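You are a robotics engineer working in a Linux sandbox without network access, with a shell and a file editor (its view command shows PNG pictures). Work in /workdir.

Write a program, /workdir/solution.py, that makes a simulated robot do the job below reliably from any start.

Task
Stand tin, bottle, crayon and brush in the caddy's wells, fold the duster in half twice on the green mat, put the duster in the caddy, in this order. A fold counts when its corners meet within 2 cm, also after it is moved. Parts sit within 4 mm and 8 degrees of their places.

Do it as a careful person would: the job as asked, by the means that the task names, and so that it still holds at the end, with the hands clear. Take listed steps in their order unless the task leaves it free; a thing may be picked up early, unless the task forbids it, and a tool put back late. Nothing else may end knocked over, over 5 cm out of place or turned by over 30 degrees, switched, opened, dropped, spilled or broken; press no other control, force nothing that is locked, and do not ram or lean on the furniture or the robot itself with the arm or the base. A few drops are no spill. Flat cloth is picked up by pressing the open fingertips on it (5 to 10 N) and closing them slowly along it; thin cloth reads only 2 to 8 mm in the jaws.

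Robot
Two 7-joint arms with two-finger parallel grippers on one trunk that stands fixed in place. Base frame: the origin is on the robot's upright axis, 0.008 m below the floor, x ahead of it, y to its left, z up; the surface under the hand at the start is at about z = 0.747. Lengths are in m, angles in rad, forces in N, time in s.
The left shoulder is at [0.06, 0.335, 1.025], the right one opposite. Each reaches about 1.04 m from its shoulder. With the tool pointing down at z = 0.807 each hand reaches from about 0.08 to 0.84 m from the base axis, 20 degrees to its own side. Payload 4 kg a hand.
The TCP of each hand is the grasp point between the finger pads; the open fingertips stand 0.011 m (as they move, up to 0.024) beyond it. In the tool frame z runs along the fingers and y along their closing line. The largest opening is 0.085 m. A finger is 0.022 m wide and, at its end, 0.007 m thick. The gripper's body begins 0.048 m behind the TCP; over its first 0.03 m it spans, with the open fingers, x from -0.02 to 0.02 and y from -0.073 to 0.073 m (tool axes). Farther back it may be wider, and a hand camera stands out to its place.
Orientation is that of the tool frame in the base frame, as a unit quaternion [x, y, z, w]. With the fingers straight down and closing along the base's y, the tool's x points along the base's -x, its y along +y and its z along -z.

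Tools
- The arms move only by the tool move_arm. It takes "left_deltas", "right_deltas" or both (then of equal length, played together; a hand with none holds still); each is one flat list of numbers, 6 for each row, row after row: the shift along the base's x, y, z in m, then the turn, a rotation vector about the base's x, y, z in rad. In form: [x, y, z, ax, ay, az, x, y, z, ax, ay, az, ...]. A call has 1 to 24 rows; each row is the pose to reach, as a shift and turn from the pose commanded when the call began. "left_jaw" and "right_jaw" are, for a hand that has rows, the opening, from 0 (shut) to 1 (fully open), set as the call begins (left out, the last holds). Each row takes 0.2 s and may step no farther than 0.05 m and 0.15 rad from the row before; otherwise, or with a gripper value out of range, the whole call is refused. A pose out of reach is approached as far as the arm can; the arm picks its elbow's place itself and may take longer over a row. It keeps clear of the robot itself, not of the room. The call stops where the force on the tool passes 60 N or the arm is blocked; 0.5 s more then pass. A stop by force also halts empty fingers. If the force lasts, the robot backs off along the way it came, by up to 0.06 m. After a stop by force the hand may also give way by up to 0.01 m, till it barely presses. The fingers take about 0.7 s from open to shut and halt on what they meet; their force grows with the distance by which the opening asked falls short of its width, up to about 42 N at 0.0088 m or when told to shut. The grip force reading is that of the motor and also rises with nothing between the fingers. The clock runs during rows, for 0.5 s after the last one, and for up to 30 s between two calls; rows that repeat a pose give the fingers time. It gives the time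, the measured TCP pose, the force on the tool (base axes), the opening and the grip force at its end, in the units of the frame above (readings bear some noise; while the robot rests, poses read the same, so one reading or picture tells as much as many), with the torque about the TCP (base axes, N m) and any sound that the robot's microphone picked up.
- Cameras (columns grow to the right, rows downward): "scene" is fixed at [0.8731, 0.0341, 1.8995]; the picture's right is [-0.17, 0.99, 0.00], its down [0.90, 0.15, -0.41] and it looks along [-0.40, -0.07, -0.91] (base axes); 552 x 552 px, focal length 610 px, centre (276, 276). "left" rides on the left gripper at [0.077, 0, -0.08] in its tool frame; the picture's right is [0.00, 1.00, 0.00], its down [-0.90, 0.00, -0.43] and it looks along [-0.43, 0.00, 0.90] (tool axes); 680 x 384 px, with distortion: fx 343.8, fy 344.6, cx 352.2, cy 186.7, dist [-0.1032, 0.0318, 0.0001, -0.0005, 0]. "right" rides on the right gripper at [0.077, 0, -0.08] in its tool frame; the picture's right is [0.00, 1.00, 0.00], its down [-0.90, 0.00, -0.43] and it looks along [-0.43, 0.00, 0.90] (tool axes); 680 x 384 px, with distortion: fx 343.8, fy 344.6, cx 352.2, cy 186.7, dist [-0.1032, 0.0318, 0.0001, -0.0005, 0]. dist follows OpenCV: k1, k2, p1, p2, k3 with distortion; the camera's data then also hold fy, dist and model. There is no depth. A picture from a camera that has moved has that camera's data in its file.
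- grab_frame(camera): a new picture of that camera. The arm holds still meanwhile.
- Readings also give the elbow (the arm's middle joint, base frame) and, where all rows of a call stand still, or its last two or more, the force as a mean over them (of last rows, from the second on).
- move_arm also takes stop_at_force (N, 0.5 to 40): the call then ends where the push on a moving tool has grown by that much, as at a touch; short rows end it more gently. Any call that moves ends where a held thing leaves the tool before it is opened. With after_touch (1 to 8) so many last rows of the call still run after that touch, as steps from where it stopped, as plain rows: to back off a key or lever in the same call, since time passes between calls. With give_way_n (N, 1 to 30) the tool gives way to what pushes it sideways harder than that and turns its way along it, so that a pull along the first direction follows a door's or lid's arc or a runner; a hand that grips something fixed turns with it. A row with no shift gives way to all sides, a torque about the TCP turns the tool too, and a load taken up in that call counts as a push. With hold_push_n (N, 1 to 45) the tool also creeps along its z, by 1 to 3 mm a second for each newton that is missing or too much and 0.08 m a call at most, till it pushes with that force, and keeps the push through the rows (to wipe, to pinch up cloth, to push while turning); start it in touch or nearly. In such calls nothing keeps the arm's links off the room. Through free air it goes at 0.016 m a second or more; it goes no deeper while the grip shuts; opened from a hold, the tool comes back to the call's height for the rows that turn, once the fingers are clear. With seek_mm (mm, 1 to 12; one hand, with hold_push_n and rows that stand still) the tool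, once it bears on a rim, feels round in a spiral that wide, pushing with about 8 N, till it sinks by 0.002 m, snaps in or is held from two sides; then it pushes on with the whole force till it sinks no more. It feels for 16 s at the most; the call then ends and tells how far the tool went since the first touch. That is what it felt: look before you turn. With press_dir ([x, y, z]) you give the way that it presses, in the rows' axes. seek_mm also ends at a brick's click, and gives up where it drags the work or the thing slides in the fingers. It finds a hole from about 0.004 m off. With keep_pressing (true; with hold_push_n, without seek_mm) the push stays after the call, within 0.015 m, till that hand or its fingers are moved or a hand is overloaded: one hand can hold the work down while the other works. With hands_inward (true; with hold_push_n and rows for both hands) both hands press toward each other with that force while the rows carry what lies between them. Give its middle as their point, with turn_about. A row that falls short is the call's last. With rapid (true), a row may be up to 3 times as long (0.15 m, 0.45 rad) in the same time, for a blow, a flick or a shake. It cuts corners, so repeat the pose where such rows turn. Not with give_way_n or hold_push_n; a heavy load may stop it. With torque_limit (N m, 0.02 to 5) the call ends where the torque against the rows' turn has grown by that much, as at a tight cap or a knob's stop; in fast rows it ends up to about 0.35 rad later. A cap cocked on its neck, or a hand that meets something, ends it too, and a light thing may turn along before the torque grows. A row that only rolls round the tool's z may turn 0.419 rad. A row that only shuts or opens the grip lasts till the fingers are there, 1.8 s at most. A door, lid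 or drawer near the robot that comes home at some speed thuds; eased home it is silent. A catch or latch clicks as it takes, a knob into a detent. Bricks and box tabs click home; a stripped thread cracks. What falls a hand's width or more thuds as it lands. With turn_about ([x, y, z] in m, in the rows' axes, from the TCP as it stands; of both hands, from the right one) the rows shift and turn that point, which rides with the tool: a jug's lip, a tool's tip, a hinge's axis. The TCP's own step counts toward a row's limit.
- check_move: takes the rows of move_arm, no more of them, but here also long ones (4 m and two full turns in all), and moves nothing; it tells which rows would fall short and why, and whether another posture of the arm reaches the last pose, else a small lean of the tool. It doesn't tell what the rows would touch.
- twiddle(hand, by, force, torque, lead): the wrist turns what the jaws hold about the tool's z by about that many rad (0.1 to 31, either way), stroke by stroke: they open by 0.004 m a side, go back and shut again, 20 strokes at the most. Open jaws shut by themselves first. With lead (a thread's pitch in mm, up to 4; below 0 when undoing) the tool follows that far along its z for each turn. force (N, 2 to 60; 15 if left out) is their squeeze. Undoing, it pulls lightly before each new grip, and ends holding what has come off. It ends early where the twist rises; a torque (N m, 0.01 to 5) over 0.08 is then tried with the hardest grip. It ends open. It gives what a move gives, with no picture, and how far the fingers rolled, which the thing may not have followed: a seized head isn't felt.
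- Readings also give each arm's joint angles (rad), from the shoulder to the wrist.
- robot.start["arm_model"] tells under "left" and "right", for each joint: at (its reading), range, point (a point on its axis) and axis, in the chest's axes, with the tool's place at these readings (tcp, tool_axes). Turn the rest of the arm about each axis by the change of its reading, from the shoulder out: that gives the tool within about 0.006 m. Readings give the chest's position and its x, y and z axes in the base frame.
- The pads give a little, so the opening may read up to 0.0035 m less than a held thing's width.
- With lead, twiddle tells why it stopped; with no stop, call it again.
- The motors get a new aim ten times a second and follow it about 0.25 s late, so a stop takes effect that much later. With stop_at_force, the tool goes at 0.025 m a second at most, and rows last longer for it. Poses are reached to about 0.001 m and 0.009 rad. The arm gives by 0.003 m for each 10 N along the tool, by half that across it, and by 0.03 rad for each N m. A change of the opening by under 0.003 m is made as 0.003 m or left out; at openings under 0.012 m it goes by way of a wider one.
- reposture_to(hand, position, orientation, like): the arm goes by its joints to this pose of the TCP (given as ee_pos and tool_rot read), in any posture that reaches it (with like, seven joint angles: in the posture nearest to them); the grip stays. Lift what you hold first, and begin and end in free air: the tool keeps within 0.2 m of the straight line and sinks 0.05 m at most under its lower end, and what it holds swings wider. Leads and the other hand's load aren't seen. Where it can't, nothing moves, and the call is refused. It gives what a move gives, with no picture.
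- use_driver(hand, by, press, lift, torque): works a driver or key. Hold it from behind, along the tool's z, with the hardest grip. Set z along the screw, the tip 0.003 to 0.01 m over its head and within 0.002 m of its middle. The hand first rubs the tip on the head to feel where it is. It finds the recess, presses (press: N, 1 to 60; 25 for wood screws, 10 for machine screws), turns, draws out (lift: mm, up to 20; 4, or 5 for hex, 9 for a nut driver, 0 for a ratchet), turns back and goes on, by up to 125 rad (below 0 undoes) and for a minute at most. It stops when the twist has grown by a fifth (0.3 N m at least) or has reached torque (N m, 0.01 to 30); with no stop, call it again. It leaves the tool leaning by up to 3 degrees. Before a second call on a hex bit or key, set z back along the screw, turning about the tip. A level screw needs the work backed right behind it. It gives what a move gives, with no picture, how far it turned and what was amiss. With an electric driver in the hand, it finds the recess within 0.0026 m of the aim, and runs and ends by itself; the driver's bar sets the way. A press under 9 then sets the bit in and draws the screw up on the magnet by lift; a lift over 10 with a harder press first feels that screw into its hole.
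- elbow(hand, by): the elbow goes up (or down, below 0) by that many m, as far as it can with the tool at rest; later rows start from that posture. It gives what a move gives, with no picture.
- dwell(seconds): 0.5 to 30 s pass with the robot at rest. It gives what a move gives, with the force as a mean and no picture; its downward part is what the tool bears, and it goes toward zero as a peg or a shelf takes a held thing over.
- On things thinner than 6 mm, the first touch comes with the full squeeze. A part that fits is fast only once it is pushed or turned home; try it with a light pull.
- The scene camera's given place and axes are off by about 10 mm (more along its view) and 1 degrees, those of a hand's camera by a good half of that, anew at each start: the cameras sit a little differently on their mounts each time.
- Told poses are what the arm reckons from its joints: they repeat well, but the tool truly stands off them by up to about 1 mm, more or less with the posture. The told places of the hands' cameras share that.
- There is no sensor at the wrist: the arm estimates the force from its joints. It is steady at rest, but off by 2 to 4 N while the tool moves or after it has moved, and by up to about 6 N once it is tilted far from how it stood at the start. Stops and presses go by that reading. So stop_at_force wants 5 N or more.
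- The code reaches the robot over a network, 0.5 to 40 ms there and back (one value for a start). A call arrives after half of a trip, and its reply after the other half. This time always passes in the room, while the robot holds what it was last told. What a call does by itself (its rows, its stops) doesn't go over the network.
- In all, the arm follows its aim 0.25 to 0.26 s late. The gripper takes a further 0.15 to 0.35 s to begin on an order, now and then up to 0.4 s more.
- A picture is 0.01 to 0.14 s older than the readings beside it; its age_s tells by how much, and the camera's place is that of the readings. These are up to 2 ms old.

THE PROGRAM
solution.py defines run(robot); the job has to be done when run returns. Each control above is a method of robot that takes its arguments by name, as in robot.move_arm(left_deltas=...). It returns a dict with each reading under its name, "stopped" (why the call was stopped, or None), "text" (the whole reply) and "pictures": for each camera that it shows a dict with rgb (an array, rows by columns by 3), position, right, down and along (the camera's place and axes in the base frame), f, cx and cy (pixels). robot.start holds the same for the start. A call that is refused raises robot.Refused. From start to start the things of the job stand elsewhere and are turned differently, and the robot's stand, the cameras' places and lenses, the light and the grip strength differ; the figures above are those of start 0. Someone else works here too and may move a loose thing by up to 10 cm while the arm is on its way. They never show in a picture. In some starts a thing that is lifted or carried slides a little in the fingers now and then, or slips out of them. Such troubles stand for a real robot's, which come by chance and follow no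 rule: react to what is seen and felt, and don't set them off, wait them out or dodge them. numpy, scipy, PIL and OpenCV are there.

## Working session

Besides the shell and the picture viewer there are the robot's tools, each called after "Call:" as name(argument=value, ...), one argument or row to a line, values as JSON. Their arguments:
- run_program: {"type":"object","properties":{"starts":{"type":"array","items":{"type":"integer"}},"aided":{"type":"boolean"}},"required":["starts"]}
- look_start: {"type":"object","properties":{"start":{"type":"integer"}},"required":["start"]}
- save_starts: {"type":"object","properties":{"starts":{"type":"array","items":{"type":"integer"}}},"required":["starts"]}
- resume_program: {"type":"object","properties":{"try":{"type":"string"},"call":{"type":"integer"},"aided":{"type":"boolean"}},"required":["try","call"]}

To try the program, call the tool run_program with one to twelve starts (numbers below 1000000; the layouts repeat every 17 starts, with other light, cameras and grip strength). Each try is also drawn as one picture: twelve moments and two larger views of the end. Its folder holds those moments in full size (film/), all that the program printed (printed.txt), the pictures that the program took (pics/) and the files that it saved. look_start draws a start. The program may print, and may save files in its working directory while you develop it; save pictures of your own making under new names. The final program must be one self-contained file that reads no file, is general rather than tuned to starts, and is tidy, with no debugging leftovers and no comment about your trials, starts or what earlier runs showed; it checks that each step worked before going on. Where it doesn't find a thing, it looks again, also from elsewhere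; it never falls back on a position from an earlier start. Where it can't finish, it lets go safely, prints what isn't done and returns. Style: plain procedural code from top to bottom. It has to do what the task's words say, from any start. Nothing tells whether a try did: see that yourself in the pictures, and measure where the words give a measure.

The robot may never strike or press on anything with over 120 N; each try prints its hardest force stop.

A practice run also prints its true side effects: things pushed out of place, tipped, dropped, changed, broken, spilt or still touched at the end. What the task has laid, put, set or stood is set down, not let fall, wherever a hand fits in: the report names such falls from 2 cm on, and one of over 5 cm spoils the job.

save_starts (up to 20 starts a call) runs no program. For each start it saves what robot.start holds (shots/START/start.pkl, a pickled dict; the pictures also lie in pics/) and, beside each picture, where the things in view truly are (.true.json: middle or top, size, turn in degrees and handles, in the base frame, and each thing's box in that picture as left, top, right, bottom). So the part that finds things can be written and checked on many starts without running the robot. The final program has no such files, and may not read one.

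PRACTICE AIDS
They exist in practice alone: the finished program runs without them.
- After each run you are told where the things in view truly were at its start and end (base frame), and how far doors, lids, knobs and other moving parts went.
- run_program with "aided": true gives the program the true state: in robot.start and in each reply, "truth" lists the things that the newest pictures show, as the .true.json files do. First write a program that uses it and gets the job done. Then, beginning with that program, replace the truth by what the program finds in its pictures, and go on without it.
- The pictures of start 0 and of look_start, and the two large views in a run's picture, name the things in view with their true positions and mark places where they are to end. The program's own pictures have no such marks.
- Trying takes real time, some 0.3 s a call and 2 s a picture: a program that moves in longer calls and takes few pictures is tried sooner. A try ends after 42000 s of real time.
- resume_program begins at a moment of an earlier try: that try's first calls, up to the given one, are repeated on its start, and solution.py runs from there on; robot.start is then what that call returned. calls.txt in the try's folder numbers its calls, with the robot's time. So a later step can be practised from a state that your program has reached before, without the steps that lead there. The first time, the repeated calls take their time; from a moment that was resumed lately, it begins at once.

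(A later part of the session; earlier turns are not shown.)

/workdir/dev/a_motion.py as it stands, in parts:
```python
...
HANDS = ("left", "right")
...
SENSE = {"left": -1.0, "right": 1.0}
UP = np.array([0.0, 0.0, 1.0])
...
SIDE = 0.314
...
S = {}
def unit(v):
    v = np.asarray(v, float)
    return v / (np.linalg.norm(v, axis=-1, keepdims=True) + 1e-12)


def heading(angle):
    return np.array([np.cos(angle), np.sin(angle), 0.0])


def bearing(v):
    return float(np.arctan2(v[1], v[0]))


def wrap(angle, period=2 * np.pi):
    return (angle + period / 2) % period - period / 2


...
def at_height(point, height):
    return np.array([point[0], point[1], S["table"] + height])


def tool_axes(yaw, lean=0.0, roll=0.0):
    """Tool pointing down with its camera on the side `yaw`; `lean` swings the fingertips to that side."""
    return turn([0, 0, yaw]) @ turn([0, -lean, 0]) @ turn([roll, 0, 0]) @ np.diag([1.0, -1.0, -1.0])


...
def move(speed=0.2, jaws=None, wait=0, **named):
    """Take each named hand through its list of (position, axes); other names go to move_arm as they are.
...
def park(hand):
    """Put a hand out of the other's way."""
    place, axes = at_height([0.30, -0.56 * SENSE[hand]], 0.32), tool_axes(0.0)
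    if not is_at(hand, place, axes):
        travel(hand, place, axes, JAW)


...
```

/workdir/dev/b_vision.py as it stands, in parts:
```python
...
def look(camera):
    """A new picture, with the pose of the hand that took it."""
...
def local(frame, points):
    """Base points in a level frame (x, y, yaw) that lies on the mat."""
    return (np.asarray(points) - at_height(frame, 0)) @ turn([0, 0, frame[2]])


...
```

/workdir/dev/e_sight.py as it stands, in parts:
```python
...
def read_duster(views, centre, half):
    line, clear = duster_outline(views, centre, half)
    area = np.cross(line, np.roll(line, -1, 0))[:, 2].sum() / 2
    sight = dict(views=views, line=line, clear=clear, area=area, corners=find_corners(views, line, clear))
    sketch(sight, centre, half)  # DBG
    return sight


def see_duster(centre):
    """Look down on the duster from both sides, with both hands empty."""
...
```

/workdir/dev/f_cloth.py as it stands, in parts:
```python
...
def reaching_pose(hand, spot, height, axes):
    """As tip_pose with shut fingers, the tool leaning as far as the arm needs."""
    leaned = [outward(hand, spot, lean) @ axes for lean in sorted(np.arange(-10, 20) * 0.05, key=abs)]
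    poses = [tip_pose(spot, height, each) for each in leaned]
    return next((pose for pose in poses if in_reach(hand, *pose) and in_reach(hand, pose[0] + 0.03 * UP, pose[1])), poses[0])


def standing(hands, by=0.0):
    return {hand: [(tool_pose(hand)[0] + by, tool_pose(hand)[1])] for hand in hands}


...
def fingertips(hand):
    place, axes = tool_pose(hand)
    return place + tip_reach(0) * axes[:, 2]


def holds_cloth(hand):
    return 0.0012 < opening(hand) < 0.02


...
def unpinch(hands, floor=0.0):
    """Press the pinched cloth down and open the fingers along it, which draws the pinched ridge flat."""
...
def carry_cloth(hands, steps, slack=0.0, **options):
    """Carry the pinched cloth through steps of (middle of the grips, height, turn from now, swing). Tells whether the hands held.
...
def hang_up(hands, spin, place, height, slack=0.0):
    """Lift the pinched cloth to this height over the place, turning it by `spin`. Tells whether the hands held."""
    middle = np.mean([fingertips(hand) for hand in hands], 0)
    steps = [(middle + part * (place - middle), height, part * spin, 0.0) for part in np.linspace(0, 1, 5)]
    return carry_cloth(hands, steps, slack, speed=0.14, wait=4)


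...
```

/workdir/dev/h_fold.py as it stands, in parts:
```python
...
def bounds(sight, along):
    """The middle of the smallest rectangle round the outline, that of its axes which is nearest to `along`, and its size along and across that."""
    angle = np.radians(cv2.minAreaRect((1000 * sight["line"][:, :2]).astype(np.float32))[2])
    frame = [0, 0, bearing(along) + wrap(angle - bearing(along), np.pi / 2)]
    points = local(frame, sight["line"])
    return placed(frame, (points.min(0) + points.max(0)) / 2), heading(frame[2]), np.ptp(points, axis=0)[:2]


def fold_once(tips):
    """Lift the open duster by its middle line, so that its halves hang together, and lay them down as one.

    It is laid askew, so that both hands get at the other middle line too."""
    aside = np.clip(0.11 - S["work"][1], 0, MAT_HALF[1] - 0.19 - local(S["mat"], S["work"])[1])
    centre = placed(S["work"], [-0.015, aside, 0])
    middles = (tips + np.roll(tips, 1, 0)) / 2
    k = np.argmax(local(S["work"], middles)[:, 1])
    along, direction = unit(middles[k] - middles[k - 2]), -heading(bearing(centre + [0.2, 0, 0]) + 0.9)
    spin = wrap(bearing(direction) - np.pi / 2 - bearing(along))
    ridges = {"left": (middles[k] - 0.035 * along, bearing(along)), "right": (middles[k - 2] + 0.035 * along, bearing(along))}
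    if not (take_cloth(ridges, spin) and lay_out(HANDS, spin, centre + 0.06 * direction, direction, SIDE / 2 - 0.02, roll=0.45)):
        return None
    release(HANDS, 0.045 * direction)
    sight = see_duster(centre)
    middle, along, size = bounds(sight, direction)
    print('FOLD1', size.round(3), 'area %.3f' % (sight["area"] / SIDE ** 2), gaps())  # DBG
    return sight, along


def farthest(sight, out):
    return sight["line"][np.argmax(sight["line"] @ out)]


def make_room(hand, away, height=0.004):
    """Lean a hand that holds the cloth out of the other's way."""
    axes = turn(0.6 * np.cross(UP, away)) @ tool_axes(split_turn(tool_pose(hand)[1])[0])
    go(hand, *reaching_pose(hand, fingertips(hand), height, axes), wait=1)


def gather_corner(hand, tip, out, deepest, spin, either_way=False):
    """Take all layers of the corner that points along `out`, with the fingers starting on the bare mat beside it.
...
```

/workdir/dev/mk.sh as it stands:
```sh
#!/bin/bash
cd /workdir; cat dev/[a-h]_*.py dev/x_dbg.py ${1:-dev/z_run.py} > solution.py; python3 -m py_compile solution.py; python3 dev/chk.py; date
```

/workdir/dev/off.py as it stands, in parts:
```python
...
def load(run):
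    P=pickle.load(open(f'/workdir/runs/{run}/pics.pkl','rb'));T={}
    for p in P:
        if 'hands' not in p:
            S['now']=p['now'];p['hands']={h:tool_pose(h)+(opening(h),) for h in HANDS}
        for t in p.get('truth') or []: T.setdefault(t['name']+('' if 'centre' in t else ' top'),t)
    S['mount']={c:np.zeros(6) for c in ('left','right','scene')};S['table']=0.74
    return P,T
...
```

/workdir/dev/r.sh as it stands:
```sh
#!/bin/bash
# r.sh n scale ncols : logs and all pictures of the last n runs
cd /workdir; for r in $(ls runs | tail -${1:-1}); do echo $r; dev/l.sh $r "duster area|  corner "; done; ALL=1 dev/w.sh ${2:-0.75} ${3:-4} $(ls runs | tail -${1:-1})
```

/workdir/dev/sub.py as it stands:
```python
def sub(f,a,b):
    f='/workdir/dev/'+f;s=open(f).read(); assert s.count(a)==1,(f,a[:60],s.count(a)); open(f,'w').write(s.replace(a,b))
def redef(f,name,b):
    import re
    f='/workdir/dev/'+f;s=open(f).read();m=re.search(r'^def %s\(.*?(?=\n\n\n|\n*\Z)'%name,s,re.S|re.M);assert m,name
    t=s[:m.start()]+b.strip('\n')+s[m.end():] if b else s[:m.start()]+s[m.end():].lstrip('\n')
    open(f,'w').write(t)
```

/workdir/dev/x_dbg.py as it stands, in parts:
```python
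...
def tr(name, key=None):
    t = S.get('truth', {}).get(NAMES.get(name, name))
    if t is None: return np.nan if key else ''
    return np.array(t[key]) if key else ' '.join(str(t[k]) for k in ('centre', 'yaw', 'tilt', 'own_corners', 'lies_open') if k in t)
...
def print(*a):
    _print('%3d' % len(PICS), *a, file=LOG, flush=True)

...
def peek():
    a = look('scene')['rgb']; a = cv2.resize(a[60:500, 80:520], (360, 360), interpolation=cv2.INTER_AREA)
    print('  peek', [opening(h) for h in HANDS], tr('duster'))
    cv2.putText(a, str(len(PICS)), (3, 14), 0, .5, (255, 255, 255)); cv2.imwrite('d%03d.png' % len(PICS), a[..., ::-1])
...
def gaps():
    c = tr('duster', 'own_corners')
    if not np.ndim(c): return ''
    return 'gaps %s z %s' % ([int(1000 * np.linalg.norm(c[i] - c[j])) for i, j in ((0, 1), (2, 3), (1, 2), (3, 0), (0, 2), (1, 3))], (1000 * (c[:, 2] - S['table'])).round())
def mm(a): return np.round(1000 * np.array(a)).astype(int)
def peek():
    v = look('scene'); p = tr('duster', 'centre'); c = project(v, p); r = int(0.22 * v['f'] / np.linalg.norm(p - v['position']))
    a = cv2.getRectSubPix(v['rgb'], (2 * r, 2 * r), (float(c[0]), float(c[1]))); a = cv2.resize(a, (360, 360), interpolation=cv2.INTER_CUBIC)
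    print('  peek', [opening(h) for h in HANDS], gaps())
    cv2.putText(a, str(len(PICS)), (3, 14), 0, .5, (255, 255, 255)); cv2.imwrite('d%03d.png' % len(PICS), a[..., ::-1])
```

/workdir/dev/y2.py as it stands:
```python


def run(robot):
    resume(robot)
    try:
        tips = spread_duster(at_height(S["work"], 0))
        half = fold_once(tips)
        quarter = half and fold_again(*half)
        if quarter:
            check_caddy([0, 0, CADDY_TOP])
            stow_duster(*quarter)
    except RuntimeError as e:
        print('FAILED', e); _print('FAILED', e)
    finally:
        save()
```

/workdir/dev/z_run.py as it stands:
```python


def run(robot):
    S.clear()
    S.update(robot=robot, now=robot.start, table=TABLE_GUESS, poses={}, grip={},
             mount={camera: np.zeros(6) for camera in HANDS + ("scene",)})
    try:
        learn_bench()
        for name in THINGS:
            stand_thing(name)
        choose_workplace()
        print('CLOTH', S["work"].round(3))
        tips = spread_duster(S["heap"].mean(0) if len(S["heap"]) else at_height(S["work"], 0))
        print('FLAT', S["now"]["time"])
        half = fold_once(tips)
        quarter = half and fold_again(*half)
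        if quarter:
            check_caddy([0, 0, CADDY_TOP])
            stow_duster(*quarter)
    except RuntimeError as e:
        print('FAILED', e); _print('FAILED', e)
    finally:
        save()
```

```bash
cd /workdir/dev; cat d_stand.py; cat l.sh w.sh; ls ../runs | tail -5; ls rp
```

```text
# ---------------------------------------------------------------- getting to know the bench

def look_from(hand, target, distance, aside=0.0, lean=0.0):
    """A picture of the target, with the camera turned `aside` from the arm's own direction."""
    travel(hand, *viewpoint(hand, target, distance, bearing(target - SHOULDER[hand]) + aside, lean), JAW)
    return look(hand)


def survey(hand, round_=0):
    """Pictures from high up that together show the mat; each round looks from other places."""
    park(other_hand(hand))
    places = placed(S["mat"], [[-0.14 + 0.07 * (round_ % 2), y, 0] for y in (0.15, -0.12)])
    return [look_from(hand, place, 0.46, S["mat"][2] - bearing(place - SHOULDER[hand]) + 0.4 * round_, 0.3) for place in places]


def locate_caddy(views):
    """Find the caddy in these pictures or in new ones, and then in one from right above it."""
    for round_ in range(3):
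        rough = rough_caddy(views)
        for _ in range(2):
            if rough is not None:
                view = look_from("right", at_height(rough, CADDY_TOP), 0.38, 0.5 * round_, 0.3)
                frame = find_caddy(view)
                if frame is not None:
                    S["caddy"] = frame
                    return view
                rough = rough_caddy([view])
        views = survey("right", round_)
    raise RuntimeError("the caddy was not found")


def feel_table():
    """The mat's height from a light touch on the tray's floor, or None."""
    park("left")
    spot = placed(S["caddy"], TRAY + (TRAY_FLOOR + tip_reach(0) + 0.012) * UP)
    spot -= 0.05 * heading(bearing(spot - SHOULDER["right"]))
    travel("right", spot, reaching("right", spot + 0.1 * UP, tool_axes(0.0)), 0.0)
    touched = not shift("right", -0.024 * UP, speed=0.012, stop_at_force=6)
    height = tool_pose("right")[0][2] - tip_reach(0) + 0.0005 - TRAY_FLOOR
    return height if touched and abs(height - S["table"]) < 0.008 else None


def learn_bench():
    """Find mat, caddy and things, and work out how the cameras sit on the hands."""
    move(jaws={hand: JAW for hand in HANDS}, wait=2,
         **{hand: [(np.array([0.56, -0.23 * SENSE[hand], 1.16]), tool_axes(0, 0.45))] for hand in HANDS})
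    overview = [look(hand) for hand in HANDS]
    S["mat"] = find_mat(overview)
    if S["mat"] is None:
        S["mat"] = find_mat(overview + [look("scene")])
    if S["mat"] is None:
        raise RuntimeError("the green mat was not found")
    for round_ in range(3):
        park("left")
        views = [locate_caddy(overview)]
        views += [look_from("right", placed(S["caddy"], [0, y, CADDY_TOP]), 0.25, aside + 0.2 * round_)
                  for y, aside in ((0.09, -1.6), (-0.03, -0.2), (0.09, 1.1), (0.05, 2.3))]
        park("right")
        views += [look_from("left", at_height(S["caddy"], CADDY_TOP), 0.33, aside + 0.2 * round_) for aside in (1.3, 0, -1.6)]
        frame = calibrate(views, S["caddy"])
        if frame is not None:
            break
        S["mount"] = {camera: np.zeros(6) for camera in S["mount"]}
        S["table"] = TABLE_GUESS
    else:
        raise RuntimeError("the cameras could not be checked against the caddy")
    S["caddy"] = frame
    print('cal0', S["caddy"].round(4), round(S["table"], 4))  # DBG
    frame = calibrate(views, frame, feel_table())
    S["caddy"] = S["caddy"] if frame is None else frame
    S["mat"] = find_mat(overview)
    print('cal', S["caddy"].round(4), round(S["table"], 4), S["mat"].round(3), tr('caddy'))  # DBG
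    views = overview + survey("right")
    for name, thing in THINGS.items():
        S["poses"][name] = next(iter(likely_places(views[1:], thing, False)), None)
    note_duster(views)


def note_duster(views):
    """Remember where the duster lies, so that the fingers keep off it."""
    grid = level_grid(S["mat"], 0.55, 0.004, 0.008)
    on_mat = (np.abs(local(S["mat"], grid)[..., :2]) < MAT_HALF).all(-1)
    patch = largest_patch(ndimage.binary_opening((colour_map(views, "yellow", grid)[0] > 0.7) & on_mat, np.ones((2, 2))))
    heights = np.minimum(ndimage.distance_transform_edt(patch) * 0.006, 0.05)
    S["heap"] = (grid + heights[..., None] * UP)[::2, ::2][patch[::2, ::2]]


# ---------------------------------------------------------------- standing the things in their wells

def well_place(name, height):
    return placed(S["caddy"], [THINGS[name]["well"], WELL_ROW, height])


def obstacles(name):
    """Points on the other things, the caddy and the duster."""
    points = [body(THINGS[other], pose) for other, pose in S["poses"].items() if other != name and pose is not None]
    caddy = [outline(*CADDY_HALF, 0, z, 0.008)[0] for z in (0.01, CADDY_TOP - 0.002)]
    caddy += [[[x, y, CADDY_TOP - 0.002] for x in np.linspace(-0.11, 0.11, 23) for y in (0.078, 0.1, 0.125)]]
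    return np.vstack(points + [placed(S["caddy"], np.vstack(caddy)), S["heap"]])


def clearance(place, axes, width, points):
    """How far the gripper and its camera stay from these points."""
    tip, inner = tip_reach(width), width / 2
    own = (points - place) @ axes
    own[:, 1] = np.abs(own[:, 1])
    boxes = np.array([[[-0.011, inner - 0.008, tip - 0.016], [0.011, inner + 0.010, tip]],
                      [[-0.012, inner - 0.008, tip - 0.036], [0.012, inner + 0.018, tip - 0.016]],
                      [[-0.02, 0.0, -0.08], [0.02, max(inner + 0.034, 0.062), tip - 0.05]],
                      [[-0.02, inner, tip - 0.05], [0.02, inner + 0.034, tip - 0.036]],
                      [[-0.047, 0.0, -0.3], [0.047, 0.064, -0.07]],
                      [[0.04, 0.0, -0.18], [0.11, 0.04, -0.068]]])[:, :, None]
    return np.linalg.norm(np.maximum(np.maximum(boxes[:, 0] - own, own - boxes[:, 1]), 0), axis=-1).min()


def grips(thing, pose, lean):
    """The tool poses with this lean that hold the thing by two opposite sides, as (place, axes, width)."""
    top, radius = thing["profile"][-1][0], max(row[1] for row in thing["profile"])
    upright = abs(pose[1][2, 2]) > 0.7
    if any(thing["core"]):
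        yaws = bearing(pose[1][:, 0]) + np.pi / 2 * np.array([0, 1, 2, 3] if upright else [1, 3])
    else:
        yaws = np.arange(24) * np.pi / 12 if upright else bearing(pose[1][:, 2]) + np.array([0, np.pi])
    for yaw in yaws:
        axes = tool_axes(yaw, lean)
        width = 2 * (radius + np.abs(axes[:, 1] @ pose[1])[:2] @ thing["core"])
        dip = 0.011 * abs(np.sin(lean))
        if top > 0.04:
            spot, beyond = pose[0] + 0.039 * pose[1][:, 2], 0.010
        else:
            spot, beyond = pose[0] + (0.0205 + dip * upright) * pose[1][:, 2], 0.0045
        lowest = body(thing, pose)[:, 2].min() + 0.0015
        spot[2] += max(0, lowest - (spot[2] - beyond * np.cos(lean) - dip))
        yield spot + (beyond - tip_reach(width)) * axes[:, 2], axes, width


def merit(hand, place, axes, width, points):
    """How good a tool pose is for taking or leaving a thing; below 0 it can't be used."""
    if not (in_reach(hand, place, axes) and in_reach(hand, place + 0.09 * UP, axes)):
        return -1.0
    room = min(clearance(place - back * axes[:, 2], axes, width, points) for back in (0, 0.02, 0.05))
    twist = abs(arm_angles(hand, place, axes)[3])
    return 1 + min(room, 0.012) / 0.004 - 0.03 * twist ** 2 - 0.6 * (twist > 2.4)


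def plan_carry(hand, name, pose, goal, tips=(0.0,), yaws=np.arange(24) * np.pi / 12):
    """The best way to take the thing and leave its lowest middle at the goal, tipped by one of `tips`.

    Gives (merit, tool pose that takes it, width, tool pose that leaves it), or None."""
    thing, points, best = THINGS[name], obstacles(name), None
    for tip in tips:
        for lean in ((0, 0.15, 0.3, 0.45, 0.6) if tip == 0 else (-0.4, -0.55)):
            for place, axes, width in grips(thing, pose, lean):
                taking = merit(hand, place, axes, width + 0.02, points) - abs(lean)
                tipped = turn(tip * axes[:, 1])
                if taking < 0 or best and taking + 4 < best[0] or tip and (tipped @ pose[1])[2, 2] < pose[1][2, 2] + 0.9:
                    continue
                for yaw in yaws:
                    spin = turn([0, 0, yaw - bearing((tipped @ pose[1])[:, 0])]) @ tipped
                    hanging = (body(thing, pose) - place) @ spin.T
                    end = goal - np.r_[(spin @ (middle_of(thing, pose) - place))[:2], hanging[:, 2].min()]
                    leaving = merit(hand, end, spin @ axes, width + 0.012, points[points[:, 2] > goal[2] + 0.014])
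                    if leaving > 0 and (best is None or taking + leaving > best[0]):
                        best = (taking + leaving, (place, axes), width, (end, spin @ axes))
    return best


def free_places(name, near):
    """Places on the mat in both hands' reach with room round them, the nearest first."""
    places = level_grid([0.48, 0.0], 0.2, 0.04, 0).reshape(-1, 3)
    places = places[(np.abs(local(S["mat"], places)[:, :2]) < MAT_HALF - 0.06).all(1) & (ground(places) == 0)]
    room = np.linalg.norm((places[:, None] - obstacles(name))[..., :2], axis=-1).min(1)
    return places[np.argsort(0.1 * np.linalg.norm(places - near, axis=1) - np.minimum(room, 0.10))]


def plan_step(name, pose):
    """The next carry that brings the thing nearer to standing in its well, as (hand, plan, whether it ends in the well)."""
    thing = THINGS[name]
    if pose[1][2, 2] > 0.7:
        yaws = S["caddy"][2] + np.pi / 2 + (np.array([0, np.pi]) if any(thing["core"]) else np.arange(24) * np.pi / 12)
        for hand in HANDS[::-1]:
            plan = plan_carry(hand, name, pose, well_place(name, WELL_FLOOR), yaws=yaws)
            if plan:
                return hand, plan, True
    goals = free_places(name, pose[0])[:2]
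    for tip in (np.pi / 2, 0.0):
        yaws = np.arange(24) * np.pi / 12 if tip else np.arange(-2, 3) * 0.25 - np.pi / 2
        plans = [(hand, plan_carry(hand, name, pose, goal, (tip,), yaws), False) for hand in HANDS for goal in goals]
        if any(each[1] for each in plans):
            return max((each for each in plans if each[1]), key=lambda each: each[1][0])
    raise RuntimeError(f"the {name} is out of reach")


def look_at_thing(name, near, aside=-1.1):
    hand = "right" if np.linalg.norm((near - SHOULDER["right"])[:2]) < 0.85 else "left"
    park(other_hand(hand))
    return look_from(hand, at_height(near, 0.03), 0.22, aside)


def locate_thing(name):
    """The thing's pose from a close look; where it is not as last seen, search the whole mat for it."""
    thing, last = THINGS[name], S["poses"][name]
    if last is not None:
        view = look_at_thing(name, middle_of(thing, last))
        pose = spot_thing(view, thing, middle_of(thing, last))
        if pose:
            return pose
    for round_ in range(3):
        views = survey(HANDS[round_ != 1], round_)
        note_duster(views)
        for fallen in (False, True):
            for guess in likely_places(views, thing, fallen):
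                near = middle_of(thing, guess)
                view = look_at_thing(name, near, (-1.1, 1.1, 0.0)[round_])
                pose = spot_thing(view, thing, near)
                if pose:
                    return pose
    raise RuntimeError(f"the {name} was not found")


def take_thing(hand, name, grip, width):
    """Close the fingers on the thing, unless it is no longer where it was seen."""
    thing, (place, axes) = THINGS[name], grip
    clear = body(thing, S["poses"][name])[:, 2].max() + 0.04 - place[2]
    if not travel(hand, place - clear / -axes[2, 2] * axes[:, 2], axes, width + 0.02):
        return False
    for final in (False, True):
        rating, pose = rate_thing(look(hand), thing, S["poses"][name])
        off = pose[0] - S["poses"][name][0]
        print('   take', round(rating, 2), (off * 1000).round(1), (1000 * (middle_of(thing, pose) - tr(name, 'centre'))).round(1))  # DBG
        if rating < 0.15 or np.linalg.norm(off) > 0.005:
            return False
        S["poses"][name], place = pose, place + off
        if not final and not go(hand, place, axes, speed=0.025, stop_at_force=10, wait=1):
            return False
    set_jaw(hand, width - 0.007)
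    return abs(opening(hand) - width) < 0.004


def in_hand(hand, held):
    """The pose of a thing that lies at `held` in the tool's frame."""
    place, axes = tool_pose(hand)
    return place + axes @ held[0], axes @ held[1]


def in_tool(hand, pose):
    place, axes = tool_pose(hand)
    return (pose[0] - place) @ axes, axes.T @ pose[1]


def seen_in_hand(view, hand, thing, held):
    """Where the thing shows in the fingers, which let it slide down and turn a little between them; None if it doesn't."""
    (foot, axes), across = in_hand(hand, held), tool_pose(hand)[1][:, 1]
    level = unit(np.cross(UP, across))
    frame = np.column_stack([level, across, np.cross(level, across)])
    fits = []
    for slide in (0.0, -0.004, 0.004, 0.008, 0.012, 0.016, 0.02, 0.024):
        pose, share = fit_thing(view, thing, (foot + slide * frame[:, 2], axes),
                                np.array([0.0005, 0.0003, 0.002, 0.004, 0.02, 0.015]), frame, (6, 3, 2.5))
        fits.append((share - 2 * abs(slide) - 0.5 * np.linalg.norm(pose[1][:, 2] - axes[:, 2]), pose))
        if share > 0.92:
            break
    share, pose = max(fits, key=lambda fit: fit[0])
    print('   in hand', round(share, 2), len(fits), (1000 * (in_tool(hand, pose)[0] - held[0])).round(1), np.degrees(Rotation.from_matrix(in_tool(hand, pose)[1] @ held[1].T).as_rotvec()).round(1))  # DBG
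    return in_tool(hand, pose) if share > 0.5 else None


def lower_thing(hand, held, height):
    """Lower the held thing till it bears, and give the height of its foot then."""
    shift(hand, (S["table"] + height - 0.004 - in_hand(hand, held)[0][2]) * UP, speed=0.012, stop_at_force=6)
    return in_hand(hand, held)[0][2] - S["table"]


def insert_thing(hand, name, held, width, first_sight):
    """Line the held thing up with its well and lower it in. Tells whether it went down to the well's floor."""
    thing = THINGS[name]
    for attempt in range(4):
        view = look(hand)
        frame, share = fit_caddy(view, S["caddy"], 8)
        print('   caddy', round(share, 2), (1000 * (frame - S["caddy"])).round(1))  # DBG
        sight = seen_in_hand(view, hand, thing, held)
        if share < 0.4 or abs(opening(hand) - width) > 0.004:
            return False
        S["caddy"] = frame
        if sight and (first_sight is None or np.linalg.norm(body(thing, sight) - body(thing, first_sight), axis=1).max() > 0.0012):
            held = first_sight = sight
        foot, axes = in_hand(hand, held)
        print('   held err', (1000 * (middle_of(thing, (foot, axes)) - tr(name, 'centre'))).round(1), 'tilt', np.degrees(np.arccos(min(1, axes[2, 2]))).round(1), tr(name, 'tilt'))  # DBG
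        spin = turn(np.cross(axes[:, 2], UP))
        if any(thing["core"]):
            spin = turn([0, 0, wrap(frame[2] + np.pi / 2 - bearing((spin @ axes)[:, 0]), np.pi)]) @ spin
        axes = spin @ tool_pose(hand)[1]
        settle(hand, well_place(name, CADDY_TOP + 0.003) - axes @ held[0], axes)
        height = lower_thing(hand, held, WELL_FLOOR)
        print('   lowered', round(height, 4))  # DBG
        if height > CADDY_TOP + 0.002:
            foot, axes = in_hand(hand, held)
            held, height = in_tool(hand, (at_height(foot, CADDY_TOP), axes)), CADDY_TOP
        elif height > WELL_FLOOR + 0.005 and attempt > 0:
            shift(hand, 0.0, wait=5, hold_push_n=6, seek_mm=3 + attempt, press_dir=[0, 0, -1])
            height = in_hand(hand, held)[0][2] - S["table"]
            say('   seek %.4f' % height, hand)  # DBG
        if height < WELL_FLOOR + 0.005:
            return True
        shift(hand, (CADDY_TOP + 0.006 - height) * UP, speed=0.05, wait=1)
    return False


def passing_height(thing, held, width, mark, points):
    """The least height of the TCP at which the hand and the held thing pass over these points at a waymark."""
    place, axes = pose_at(mark)
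    camera = [[0.11, y, -0.068] for y in (-0.04, 0.04)]
    hull = np.vstack([body(thing, held), camera] + finger_parts(width)) @ axes.T
    gaps = np.linalg.norm((points - place)[:, :2], axis=1)[:, None] - np.linalg.norm(hull[:, :2], axis=1)
    return 0.013 + (points[:, 2:] - hull[:, 2])[gaps < 0.018].max(initial=S["table"] - hull[:, 2].min())


def carry_thing(hand, name, held, end, above):
    """Carry the held thing to `above` over the tool pose `end`, by a low way that bends round what is tall."""
    points = obstacles(name)
    first, last = waymarks(hand, [end])
    parts = np.linspace(0, 1, 3 + int(max(np.linalg.norm((last - first)[:3]) / 0.016, np.linalg.norm((last - first)[3:]) / 0.1)))
    side = np.r_[heading(bearing(last - first) + np.pi / 2), np.zeros(4)]
    ways = [first + np.outer(parts, last - first) + np.outer(np.sin(np.pi * parts), bow * side) for bow in (0, -0.05, 0.05, -0.1, 0.1)]
    costs = []
    for way in ways:
        needed = np.array([passing_height(THINGS[name], held, opening(hand), mark, points) for mark in way])
        needed[[0, -1]] = np.maximum(needed[[0, -1]], [first[2] + 0.01, last[2] + above])
        way[:, 2] = (needed - 0.6 * np.linalg.norm(way[:, None, :2] - way[:, :2], axis=-1)).max(1)
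        length = np.linalg.norm(np.diff(way[:, :3], axis=0), axis=1).sum()
        usable = (np.abs(local(S["mat"], way[:, :3])[:, :2]) < MAT_HALF - 0.04).all() and all(in_reach(hand, *pose_at(mark)) for mark in way)
        costs.append(length * (way[:, 2].mean() - min(first[2], last[2])) + (not usable) * (1 + (way is not ways[0])))
    way = ways[np.argmin(costs)]
    return move(speed=0.12, wait=1, **{hand: [pose_at(mark) for mark in way]})


def let_go(hand, width):
    """Open the fingers a little and draw them back."""
    set_jaw(hand, width + 0.012, wait=3)
    shift(hand, -0.055 * tool_pose(hand)[1][:, 2] + 0.01 * UP, speed=0.1)


def check_caddy(target):
    """A close picture of this place on the caddy (in its own frame), which is looked for anew if it has moved."""
    park("left")
    for _ in range(3):
        view = look_from("right", placed(S["caddy"], target), 0.26, -0.6)
        frame, share = fit_caddy(view, S["caddy"], 14)
        if share > 0.55:
            S["caddy"] = frame
            return view
        locate_caddy([view])
    raise RuntimeError("the caddy was lost from sight")


def is_seated(view, name):
    """Whether the picture shows the thing standing on the floor of its well."""
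    thing = dict(THINGS[name], sunk=CADDY_TOP - WELL_FLOOR)
    home = (well_place(name, WELL_FLOOR), turn([0, 0, S["caddy"][2] + np.pi / 2]))
    pose, share = fit_thing(view, thing, home, np.array([0.001, 0.001, 0.0003, 0.01, 0.01, 0.02]), reaches=(4, 2.5, 2.5))
    score = likeness(view, thing, pose[0][None], pose[1])[0][0]
    top = pose[0] + (shape(thing)[0][-1][0] * [0.6, 0.6, 1]) @ pose[1].T
    coloured = sample(colours(view)[thing["profile"][-1][2]], project(view, top)).mean()
    print('   seated?', name, round(share, 2), round(score, 2), round(coloured, 2), (1000 * (pose[0] - home[0])).round(1), tr(name))  # DBG
    seated = share > 0.6 and score > 0.12 and coloured > 0.4 and np.linalg.norm(pose[0] - home[0]) < 0.0045 and pose[1][2, 2] > np.cos(0.14)
    if seated:
        S["poses"][name] = pose
    return seated


def stand_thing(name):
    """Stand one thing in its well; one that has fallen is first stood up on the mat."""
    thing = THINGS[name]
    for _ in range(10):
        pose = S["poses"][name] = locate_thing(name)
        hand, (_, grip, width, end), to_well = plan_step(name, pose)
        print(name, S["now"]["time"], hand, to_well, 'merit', round(_, 2), 'lean', np.linalg.norm(split_turn(grip[1])[1]).round(2), 'yaws', round(split_turn(grip[1])[0], 2), round(split_turn(end[1])[0], 2))  # DBG
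        park(other_hand(hand))
        if not take_thing(hand, name, grip, width):
            let_go(hand, width + 0.008)
            continue
        grip, held = tool_pose(hand), in_tool(hand, S["poses"][name])
        squared = turn(np.cross(held[1][:, 2], unit(held[1][:, 2] * [1, 0, 1]))) @ held[1]
        held = (middle_of(thing, held) * [1, 0, 1] - middle_of(thing, (0, squared)), squared)
        sight = seen_in_hand(look(hand), hand, thing, held)
        arrived = carry_thing(hand, name, held, end, CADDY_TOP - WELL_FLOOR + 0.015)
        done = arrived and to_well and insert_thing(hand, name, held, width, sight)
        if not done and opening(hand) > width - 0.005:
            if to_well or not arrived:
                spare = free_places(name, grip[0])[0] - np.r_[middle_of(thing, pose)[:2], body(thing, pose)[:, 2].min()]
                end = (grip[0] + spare, grip[1])
                carry_thing(hand, name, held, end, 0.015)
            go(hand, end[0] + 0.02 * UP, end[1], speed=0.08)
            shift(hand, -0.026 * UP, speed=0.012, stop_at_force=6)
        S["poses"][name] = in_hand(hand, held)
        let_go(hand, width)
        if to_well and is_seated(check_caddy([thing["well"] / 2, WELL_ROW - 0.02, CADDY_TOP]), name):
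            return
    raise RuntimeError(f"the {name} would not go into its well")
#!/bin/bash
# cloth part of the log, short
cd /workdir; R=${1:-$(ls -d runs/* | tail -1)}; [ -d "$R" ] || R=runs/$R
(grep -q CLOTH $R/log.txt && sed -n '/CLOTH/,$p' $R/log.txt || cat $R/log.txt) | sed 's/ gf.*q \[[^]]*\]//' | grep -Ev "${2:-duster area|  corner |peek}" | cut -c1-${3:-170}
#!/bin/bash
# w.sh scale ncols run[:first[:last]]... ; only the pictures of rounds unless ALL=1
cd /workdir; python3 - "$@" <<'P'
import sys,glob,cv2,re,os,numpy as np
sc,nc=float(sys.argv[1]),int(sys.argv[2]); ims=[]
for a in sys.argv[3:]:
    R,*ab=a.split(':'); ab=[int(x) for x in ab]+[0,9999][len(ab):]; R='runs/'+R
    ns={int(l.split()[0]) for l in open(R+'/log.txt') if re.search('ROUND|FOLD|STOWED',l)}
    ims+=[cv2.imread(f) for f in sorted(glob.glob(R+'/d[0-9]*.png')) for n in [int(f.split('/d')[-1][:3])] if ab[0]<=n<=ab[1] and (os.environ.get('ALL') or n in ns)]
    if not os.environ.get('PACK'): ims+=[np.zeros((360,360,3),np.uint8)]*(-len(ims)%nc)
ims+=[np.zeros((360,360,3),np.uint8)]*(-len(ims)%nc)
o=np.vstack([np.hstack(ims[i:i+nc]) for i in range(0,len(ims),nc)]);cv2.imwrite('dev/t.png',cv2.resize(o,None,fx=sc,fy=sc,interpolation=cv2.INTER_AREA))
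P
041_start2
042_start2
043_start2
044_start2
045_start2
031_start12_45.pkl
031_start13_57.pkl
031_start14_60.pkl
031_start14_65.pkl
031_start2_49.pkl
031_start4_49.pkl
034_start2_5.pkl
035_start4_5.pkl
```

```bash
cd /workdir; dev/r.sh 1 0.75 5; cat runs/045_start2/printed.txt | tail -5; python3 - <<'P'
import pickle
P=pickle.load(open('/workdir/runs/045_start2/pics.pkl','rb'))
for t in P[-1]['truth']:
    if t['name']=='duster': print(t)
P
```

```text
045_start2
  2 ROUND 0 364.4 area 0.98 1111 h [0 4 4 0] depth [5 7 5 7] [312 315 314 311] [445 441]
  2    pinched {'left': ([0.551, 0.153], 0.0021), 'right': ([0.585, -0.088], 0.0021)}
  4 FOLD1 [0.158 0.32 ] area 0.500 gaps [5, 5, 314, 315, 320, 309] z [2. 1. 1. 1.]
  5    gather 0.021 0.068
  5    pinched {'left': ([0.691, 0.089], 0.0033)}
  6    gather 0.012 0.056
  6    pinched {'right': ([0.638, -0.006], 0.0024)}
  7   peek [0.0033, 0.0024] gaps [3, 7, 273, 270, 274, 268] z [ 50.  51. 318. 313.]
  7 hang [[-24, 65, 50], [-21, 63, 51], [12, 15, 318], [8, 11, 313], [5, -96, 308]]
  8   peek [0.0033, 0.0024] gaps [13, 6, 205, 205, 203, 208] z [  1.   4. 112. 108.]
  8 turn [[178, 60, 1], [185, 49, 4], [13, 14, 112], [9, 10, 108], [5, -95, 104]]
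  9   peek [0.0033, 0.0024] gaps [13, 6, 106, 109, 108, 107] z [ 1.  4. 82. 78.]
  9 near [[68, 60, 1], [76, 50, 4], [13, 14, 82], [9, 10, 78], [5, -95, 74]]
 10    tip left [50 56  1]
 11   peek [0.0849, 0.0024] gaps [12, 6, 23, 21, 16, 28] z [1. 4. 6. 4.]
 11 laid [[270, -415, 1], [277, -425, 4], [254, -419, 6], [249, -422, 4], [223, -523, 42]]
 12    tip right [ 57 -45   1]
 13   peek [0.0849, 0.0441] gaps [12, 2, 21, 14, 12, 23] z [1. 3. 2. 3.]
 13 laid [[270, -415, 1], [277, -424, 3], [258, -414, 2], [256, -415, 3], [271, -559, 40]]
 15 FOLD2 [0.165 0.16 ] area 0.256 gaps [12, 2, 21, 14, 12, 23] z [1. 3. 2. 3.]
 17    gather 0.022 0.079
 17    pinched {'right': ([0.587, 0.144], 0.0045)}
 18   peek [0.0849, 0.0039] gaps [10, 5, 7, 4, 8, 10] z [37. 28. 29. 34.]
 20 STOWED [0.137 0.16 ] gaps [11, 8, 17, 3, 8, 15] z [17. 13. 13. 18.]
{'name': 'duster', 'centre': [0.582, -0.279, 0.754], 'corners': [[0.483, -0.23, 0.756], [0.521, -0.331, 0.761], [0.668, -0.336, 0.755], [0.636, -0.201, 0.743]], 'top_z': 0.778, 'own_corners': [[0.665, -0.336, 0.754], [0.654, -0.338, 0.75], [0.67, -0.33, 0.75], [0.668, -0.336, 0.755]], 'lies_open': 0.21}
```

View /workdir/dev/t.png

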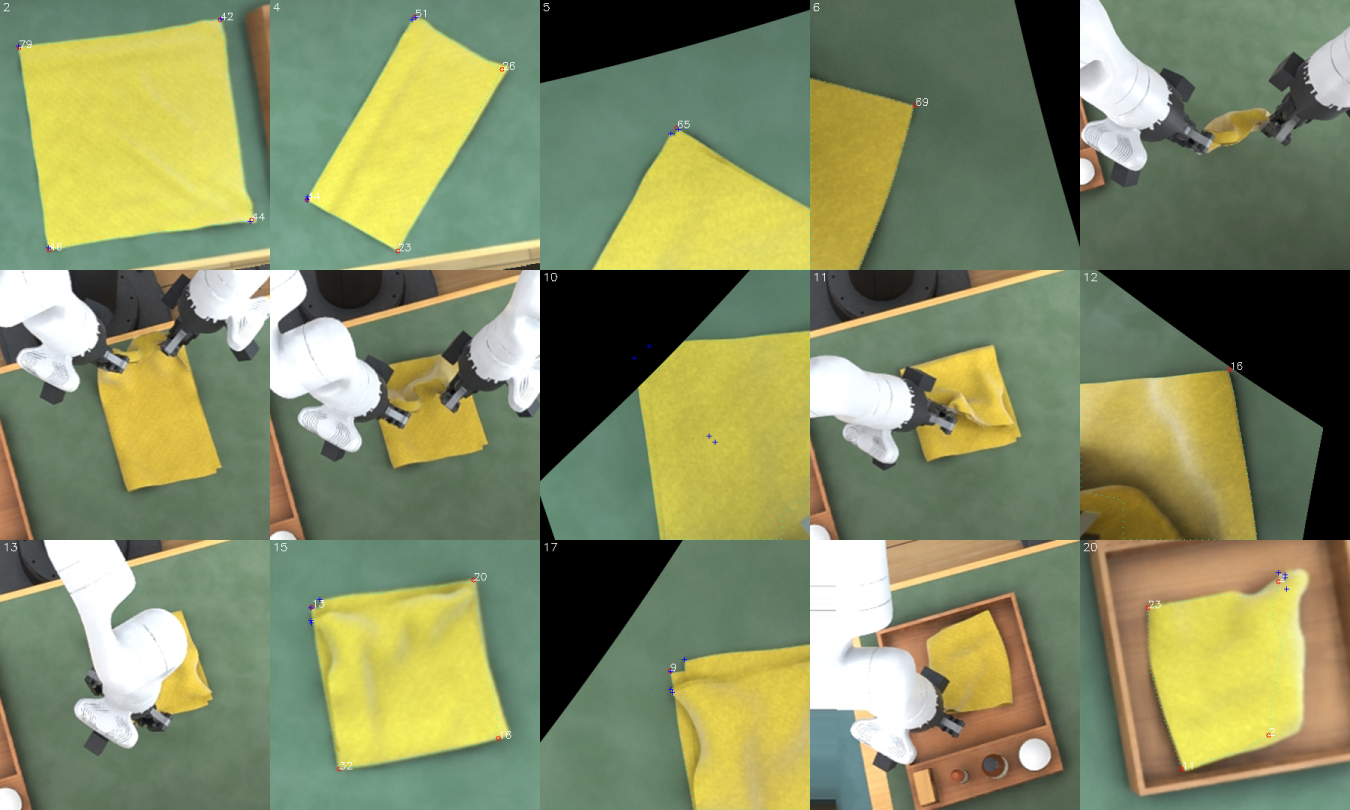

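```bash
cd /workdir; cat > /tmp/e.py <<'P'
import sys; sys.path.insert(0,'/workdir/dev')
from sub import *
redef('h_fold.py','farthest','''
def farthest(line, out):
    """The tip of an outline along `out`; where two layers end a little apart, the point between their tips."""
    return np.mean([line[np.argmax(line @ heading(bearing(out) + aside))] for aside in (-0.5, 0.5)], 0)
''')
redef('h_fold.py','fold_again','''
def lay_corner(hand, out, inset, following):
    """Lay the corner that the hand holds on the one that lies before it; the hands in `following` keep the cloth slack."""
    for height, short in ((0.045, 0.014), (0.012, 0.003)):
        line = read_duster([look(hand)], fingertips(hand) + 0.05 * out, 0.09)["line"]
        if not len(line):
            return False
        print('   tip', hand, mm(local([*fingertips(hand)[:2], bearing(out)], np.r_[[farthest(line, out)], tr('duster', 'own_corners') if hand == 'left' and np.ndim(tr('duster', 'own_corners')) else np.zeros((0, 3))])).tolist())  # DBG
        goal = farthest(line, out) - (inset + short) * out
        by = (goal - fingertips(hand)) * [1, 1, 0] - 0.007 * heading(bearing(out) - 1.1) - 0.015 * UP
        move(speed=0.06, wait=1, **standing(following, by), **{hand: [reaching_pose(hand, goal, height, tool_axes(bearing(out)))]})
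    held = holds_cloth(hand)
    unpinch([hand], 0.004)
    return held


def fold_again(sight, crease):
    """Hang the halved duster up by one end, lay half of it down, and bring the held corners back onto the lying ones.

    Gives the tip at which the four corners meet and the way it points, or None."""
    centre = at_height(S["work"], 0)
    end, direction = np.cross(UP, crease), heading(bearing(centre + [0.2, 0, 0]))
    spin, insets = wrap(bearing(direction) - bearing(end)), {"left": 0.021, "right": 0.012}
    for hand in HANDS:
        out = unit(end + SENSE[hand] * crease)
        insets[hand] = gather_corner(hand, farthest(sight["line"], out), out, insets[hand], spin)
        if not insets[hand]:
            return None
        if hand == "left":
            make_room(hand, -crease)
    slack = np.linalg.norm((fingertips("left") - fingertips("right"))[:2]) - (SIDE / 2 - np.sqrt(2) * sum(insets.values()) - 0.015)
    if not hang_up(HANDS, spin, centre + 0.17 * direction, SIDE - 0.01, slack):
        return None
    peek()  # DBG
    for marks in ([(0.15, SIDE - 0.04), (0.09, SIDE - 0.07), (-0.13, 0.10)], [(-0.05, 0.10), (-0.01, 0.065)]):
        if not carry_cloth(HANDS, [(centre + ahead * direction, height, 0.0, 0.0) for ahead, height in marks], speed=0.1, wait=2):
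            return None
    peek()  # DBG
    make_room("right", np.cross(direction, UP), 0.065)
    for hand, following in (("left", ["right"]), ("right", [])):
        if not lay_corner(hand, heading(bearing(direction) - SENSE[hand] * np.pi / 4), insets[hand], following):
            return None
        park("left")
    sight = see_duster(centre)
    middle, along, size = bounds(sight, direction)
    print('FOLD2', size.round(3), 'area %.3f' % (sight["area"] / SIDE ** 2), gaps())  # DBG
    out = unit(along + np.cross(UP, along))
    return (farthest(sight["line"], out), out) if np.abs(size - SIDE / 2).max() < 0.018 else None
''')
sub('h_fold.py',"    return sight, along\n","    return (sight, along) if np.hypot(2 * size[0] - SIDE, size[1] - SIDE) < 0.03 and sight[\"area\"] > 0.46 * SIDE ** 2 else None\n")
P
python3 /tmp/e.py; dev/mk.sh dev/y2.py
```

```text
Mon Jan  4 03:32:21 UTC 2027
```

Call:
resume_program(
  try="031_start2",
  call=194,
  aided=true,
)

```text
start 2: the program ran to its end; ended at 526 s after 106 calls; force stops 0; side effects: none; picture: runs/046_start2/film.png
truly, at the start (base frame, m): caddy middle [0.625, -0.274, 0.75], turned -80.0 degrees; wax tin middle [0.49, -0.112, 0.752], turned 163.0 degrees; oil bottle middle [0.617, -0.022, 0.777], turned 168.0 degrees; filler crayon middle [0.589, -0.128, 0.77], turned 173.0 degrees; buffing brush middle [0.561, 0.058, 0.754], turned 101.0 degrees; duster middle [0.52, 0.252, 0.756], its own corners [[0.632, 0.278, 0.738], [0.528, 0.262, 0.738], [0.391, 0.161, 0.738], [0.537, 0.309, 0.74]], 26% lying open; green mat top [0.706, 0.01, 0.737], turned 99.0 degrees; caddy top [0.592, -0.279, 0.742], turned 100.0 degrees; drawer pull middle [0.526, -0.569, 0.758], turned -81.0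 degrees; short divider middle [0.719, -0.509, 0.753], turned -81.0 degrees
truly, at the end (base frame, m): caddy middle [0.625, -0.274, 0.75], turned -80.0 degrees; wax tin middle [0.725, -0.176, 0.764], turned 146.0 degrees; oil bottle middle [0.735, -0.236, 0.789], turned -166.0 degrees; filler crayon middle [0.744, -0.289, 0.782], turned 51.0 degrees; buffing brush middle [0.753, -0.344, 0.766], turned 10.0 degrees; duster middle [0.589, -0.277, 0.754], its own corners [[0.672, -0.32, 0.746], [0.673, -0.322, 0.747], [0.662, -0.334, 0.751], [0.668, -0.335, 0.75]], 22% lying open; green mat top [0.706, 0.01, 0.737], turned 99.0 degrees; caddy top [0.593, -0.28, 0.742], turned 100.0 degrees; short divider middle [0.719, -0.509, 0.753], turned -81.0 degrees; drawer pull middle [0.526, -0.569, 0.758], turned -81.0 degrees; long divider middle [0.604, -0.583, 0.753], turned -81.0 degrees; short divider middle [0.726, -0.551, 0.753], turned -81.0 degrees; drawer side middle [0.732, -0.593, 0.765], turned -81.0 degrees; drawer pull middle [0.535, -0.628, 0.758], turned -81.0 degrees; drawer side middle [0.739, -0.638, 0.765], turned -81.0 degrees
```

Call:
resume_program(
  try="031_start4",
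  call=188,
  aided=true,
)

```text
start 4: the program ran to its end; ended at 445 s after 75 calls; force stops 0; side effects: none; picture: runs/047_start4/film.png
truly, at the start (base frame, m): caddy middle [0.743, -0.21, 0.756], turned 94.0 degrees; wax tin middle [0.628, -0.019, 0.758], turned -160.0 degrees; oil bottle middle [0.593, 0.092, 0.783], turned 9.0 degrees; filler crayon middle [0.527, -0.165, 0.776], turned 31.0 degrees; buffing brush middle [0.426, 0.028, 0.76], turned 114.0 degrees; duster middle [0.47, 0.297, 0.762], its own corners [[0.595, 0.311, 0.747], [0.495, 0.295, 0.744], [0.363, 0.205, 0.744], [0.486, 0.342, 0.744]], 25% lying open; green mat top [0.686, 0.054, 0.743], turned 102.0 degrees; caddy top [0.776, -0.208, 0.748], turned -86.0 degrees; scrap tray middle [0.374, 0.489, 0.754], turned -78.0 degrees
truly, at the end (base frame, m): caddy middle [0.743, -0.21, 0.756], turned 94.0 degrees; wax tin middle [0.635, -0.297, 0.77], turned 176.0 degrees; oil bottle middle [0.63, -0.235, 0.795], turned 26.0 degrees; filler crayon middle [0.627, -0.183, 0.788], turned 80.0 degrees; buffing brush middle [0.623, -0.128, 0.772], turned -176.0 degrees; duster middle [0.513, 0.119, 0.75], its own corners [[0.587, 0.194, 0.748], [0.571, 0.179, 0.744], [0.612, 0.16, 0.744], [0.556, 0.219, 0.744]], 29% lying open; green mat top [0.686, 0.054, 0.743], turned 102.0 degrees; caddy top [0.776, -0.208, 0.748], turned -86.0 degrees; scrap tray middle [0.374, 0.489, 0.754], turned -78.0 degrees
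```

Call:
resume_program(
  try="031_start14",
  call=258,
  aided=true,
)

```text
start 14: the program ran to its end; ended at 606 s after 108 calls; force stops 0; side effects: none; picture: runs/048_start14/film.png
truly, at the start (base frame, m): caddy middle [0.692, -0.29, 0.748], turned -11.0 degrees; wax tin middle [0.488, -0.149, 0.75], turned -149.0 degrees; oil bottle middle [0.649, -0.07, 0.775], turned -156.0 degrees; filler crayon middle [0.474, 0.109, 0.769], turned 91.0 degrees; buffing brush middle [0.451, 0.057, 0.752], turned -105.0 degrees; duster middle [0.573, 0.192, 0.755], its own corners [[0.699, 0.209, 0.737], [0.6, 0.187, 0.736], [0.451, 0.108, 0.736], [0.581, 0.237, 0.773]], 19% lying open; green mat top [0.655, 0.008, 0.735], turned 87.0 degrees; caddy top [0.686, -0.322, 0.74], turned 169.0 degrees; scrap tray middle [0.468, 0.509, 0.746], turned -93.0 degrees; short divider middle [0.561, -0.503, 0.751], turned -93.0 degrees; drawer pull middle [0.359, -0.522, 0.756], turned -93.0 degrees; short divider middle [0.558, -0.545, 0.751], turned -93.0 degrees; long divider middle [0.433, -0.551, 0.751], turned -93.0 degrees
truly, at the end (base frame, m): caddy middle [0.692, -0.29, 0.748], turned -11.0 degrees; wax tin middle [0.636, -0.164, 0.762], turned -148.0 degrees; oil bottle middle [0.696, -0.175, 0.787], turned -179.0 degrees; filler crayon middle [0.748, -0.184, 0.78], turned 51.0 degrees; buffing brush middle [0.802, -0.195, 0.764], turned -101.0 degrees; duster middle [0.682, -0.335, 0.751], its own corners [[0.634, -0.243, 0.761], [0.631, -0.259, 0.764], [0.626, -0.255, 0.75], [0.625, -0.261, 0.763]], 22% lying open; green mat top [0.655, 0.008, 0.735], turned 87.0 degrees; caddy top [0.686, -0.322, 0.74], turned 169.0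 degrees; short divider middle [0.561, -0.503, 0.751], turned -93.0 degrees; short divider middle [0.558, -0.545, 0.751], turned -93.0 degrees; drawer side middle [0.556, -0.588, 0.763], turned -93.0 degrees; drawer side middle [0.553, -0.633, 0.763], turned -93.0 degrees; long divider middle [0.433, -0.551, 0.751], turned -93.0 degrees; drawer leaflet middle [0.739, -0.813, 0.868], turned -93.0 degrees
```

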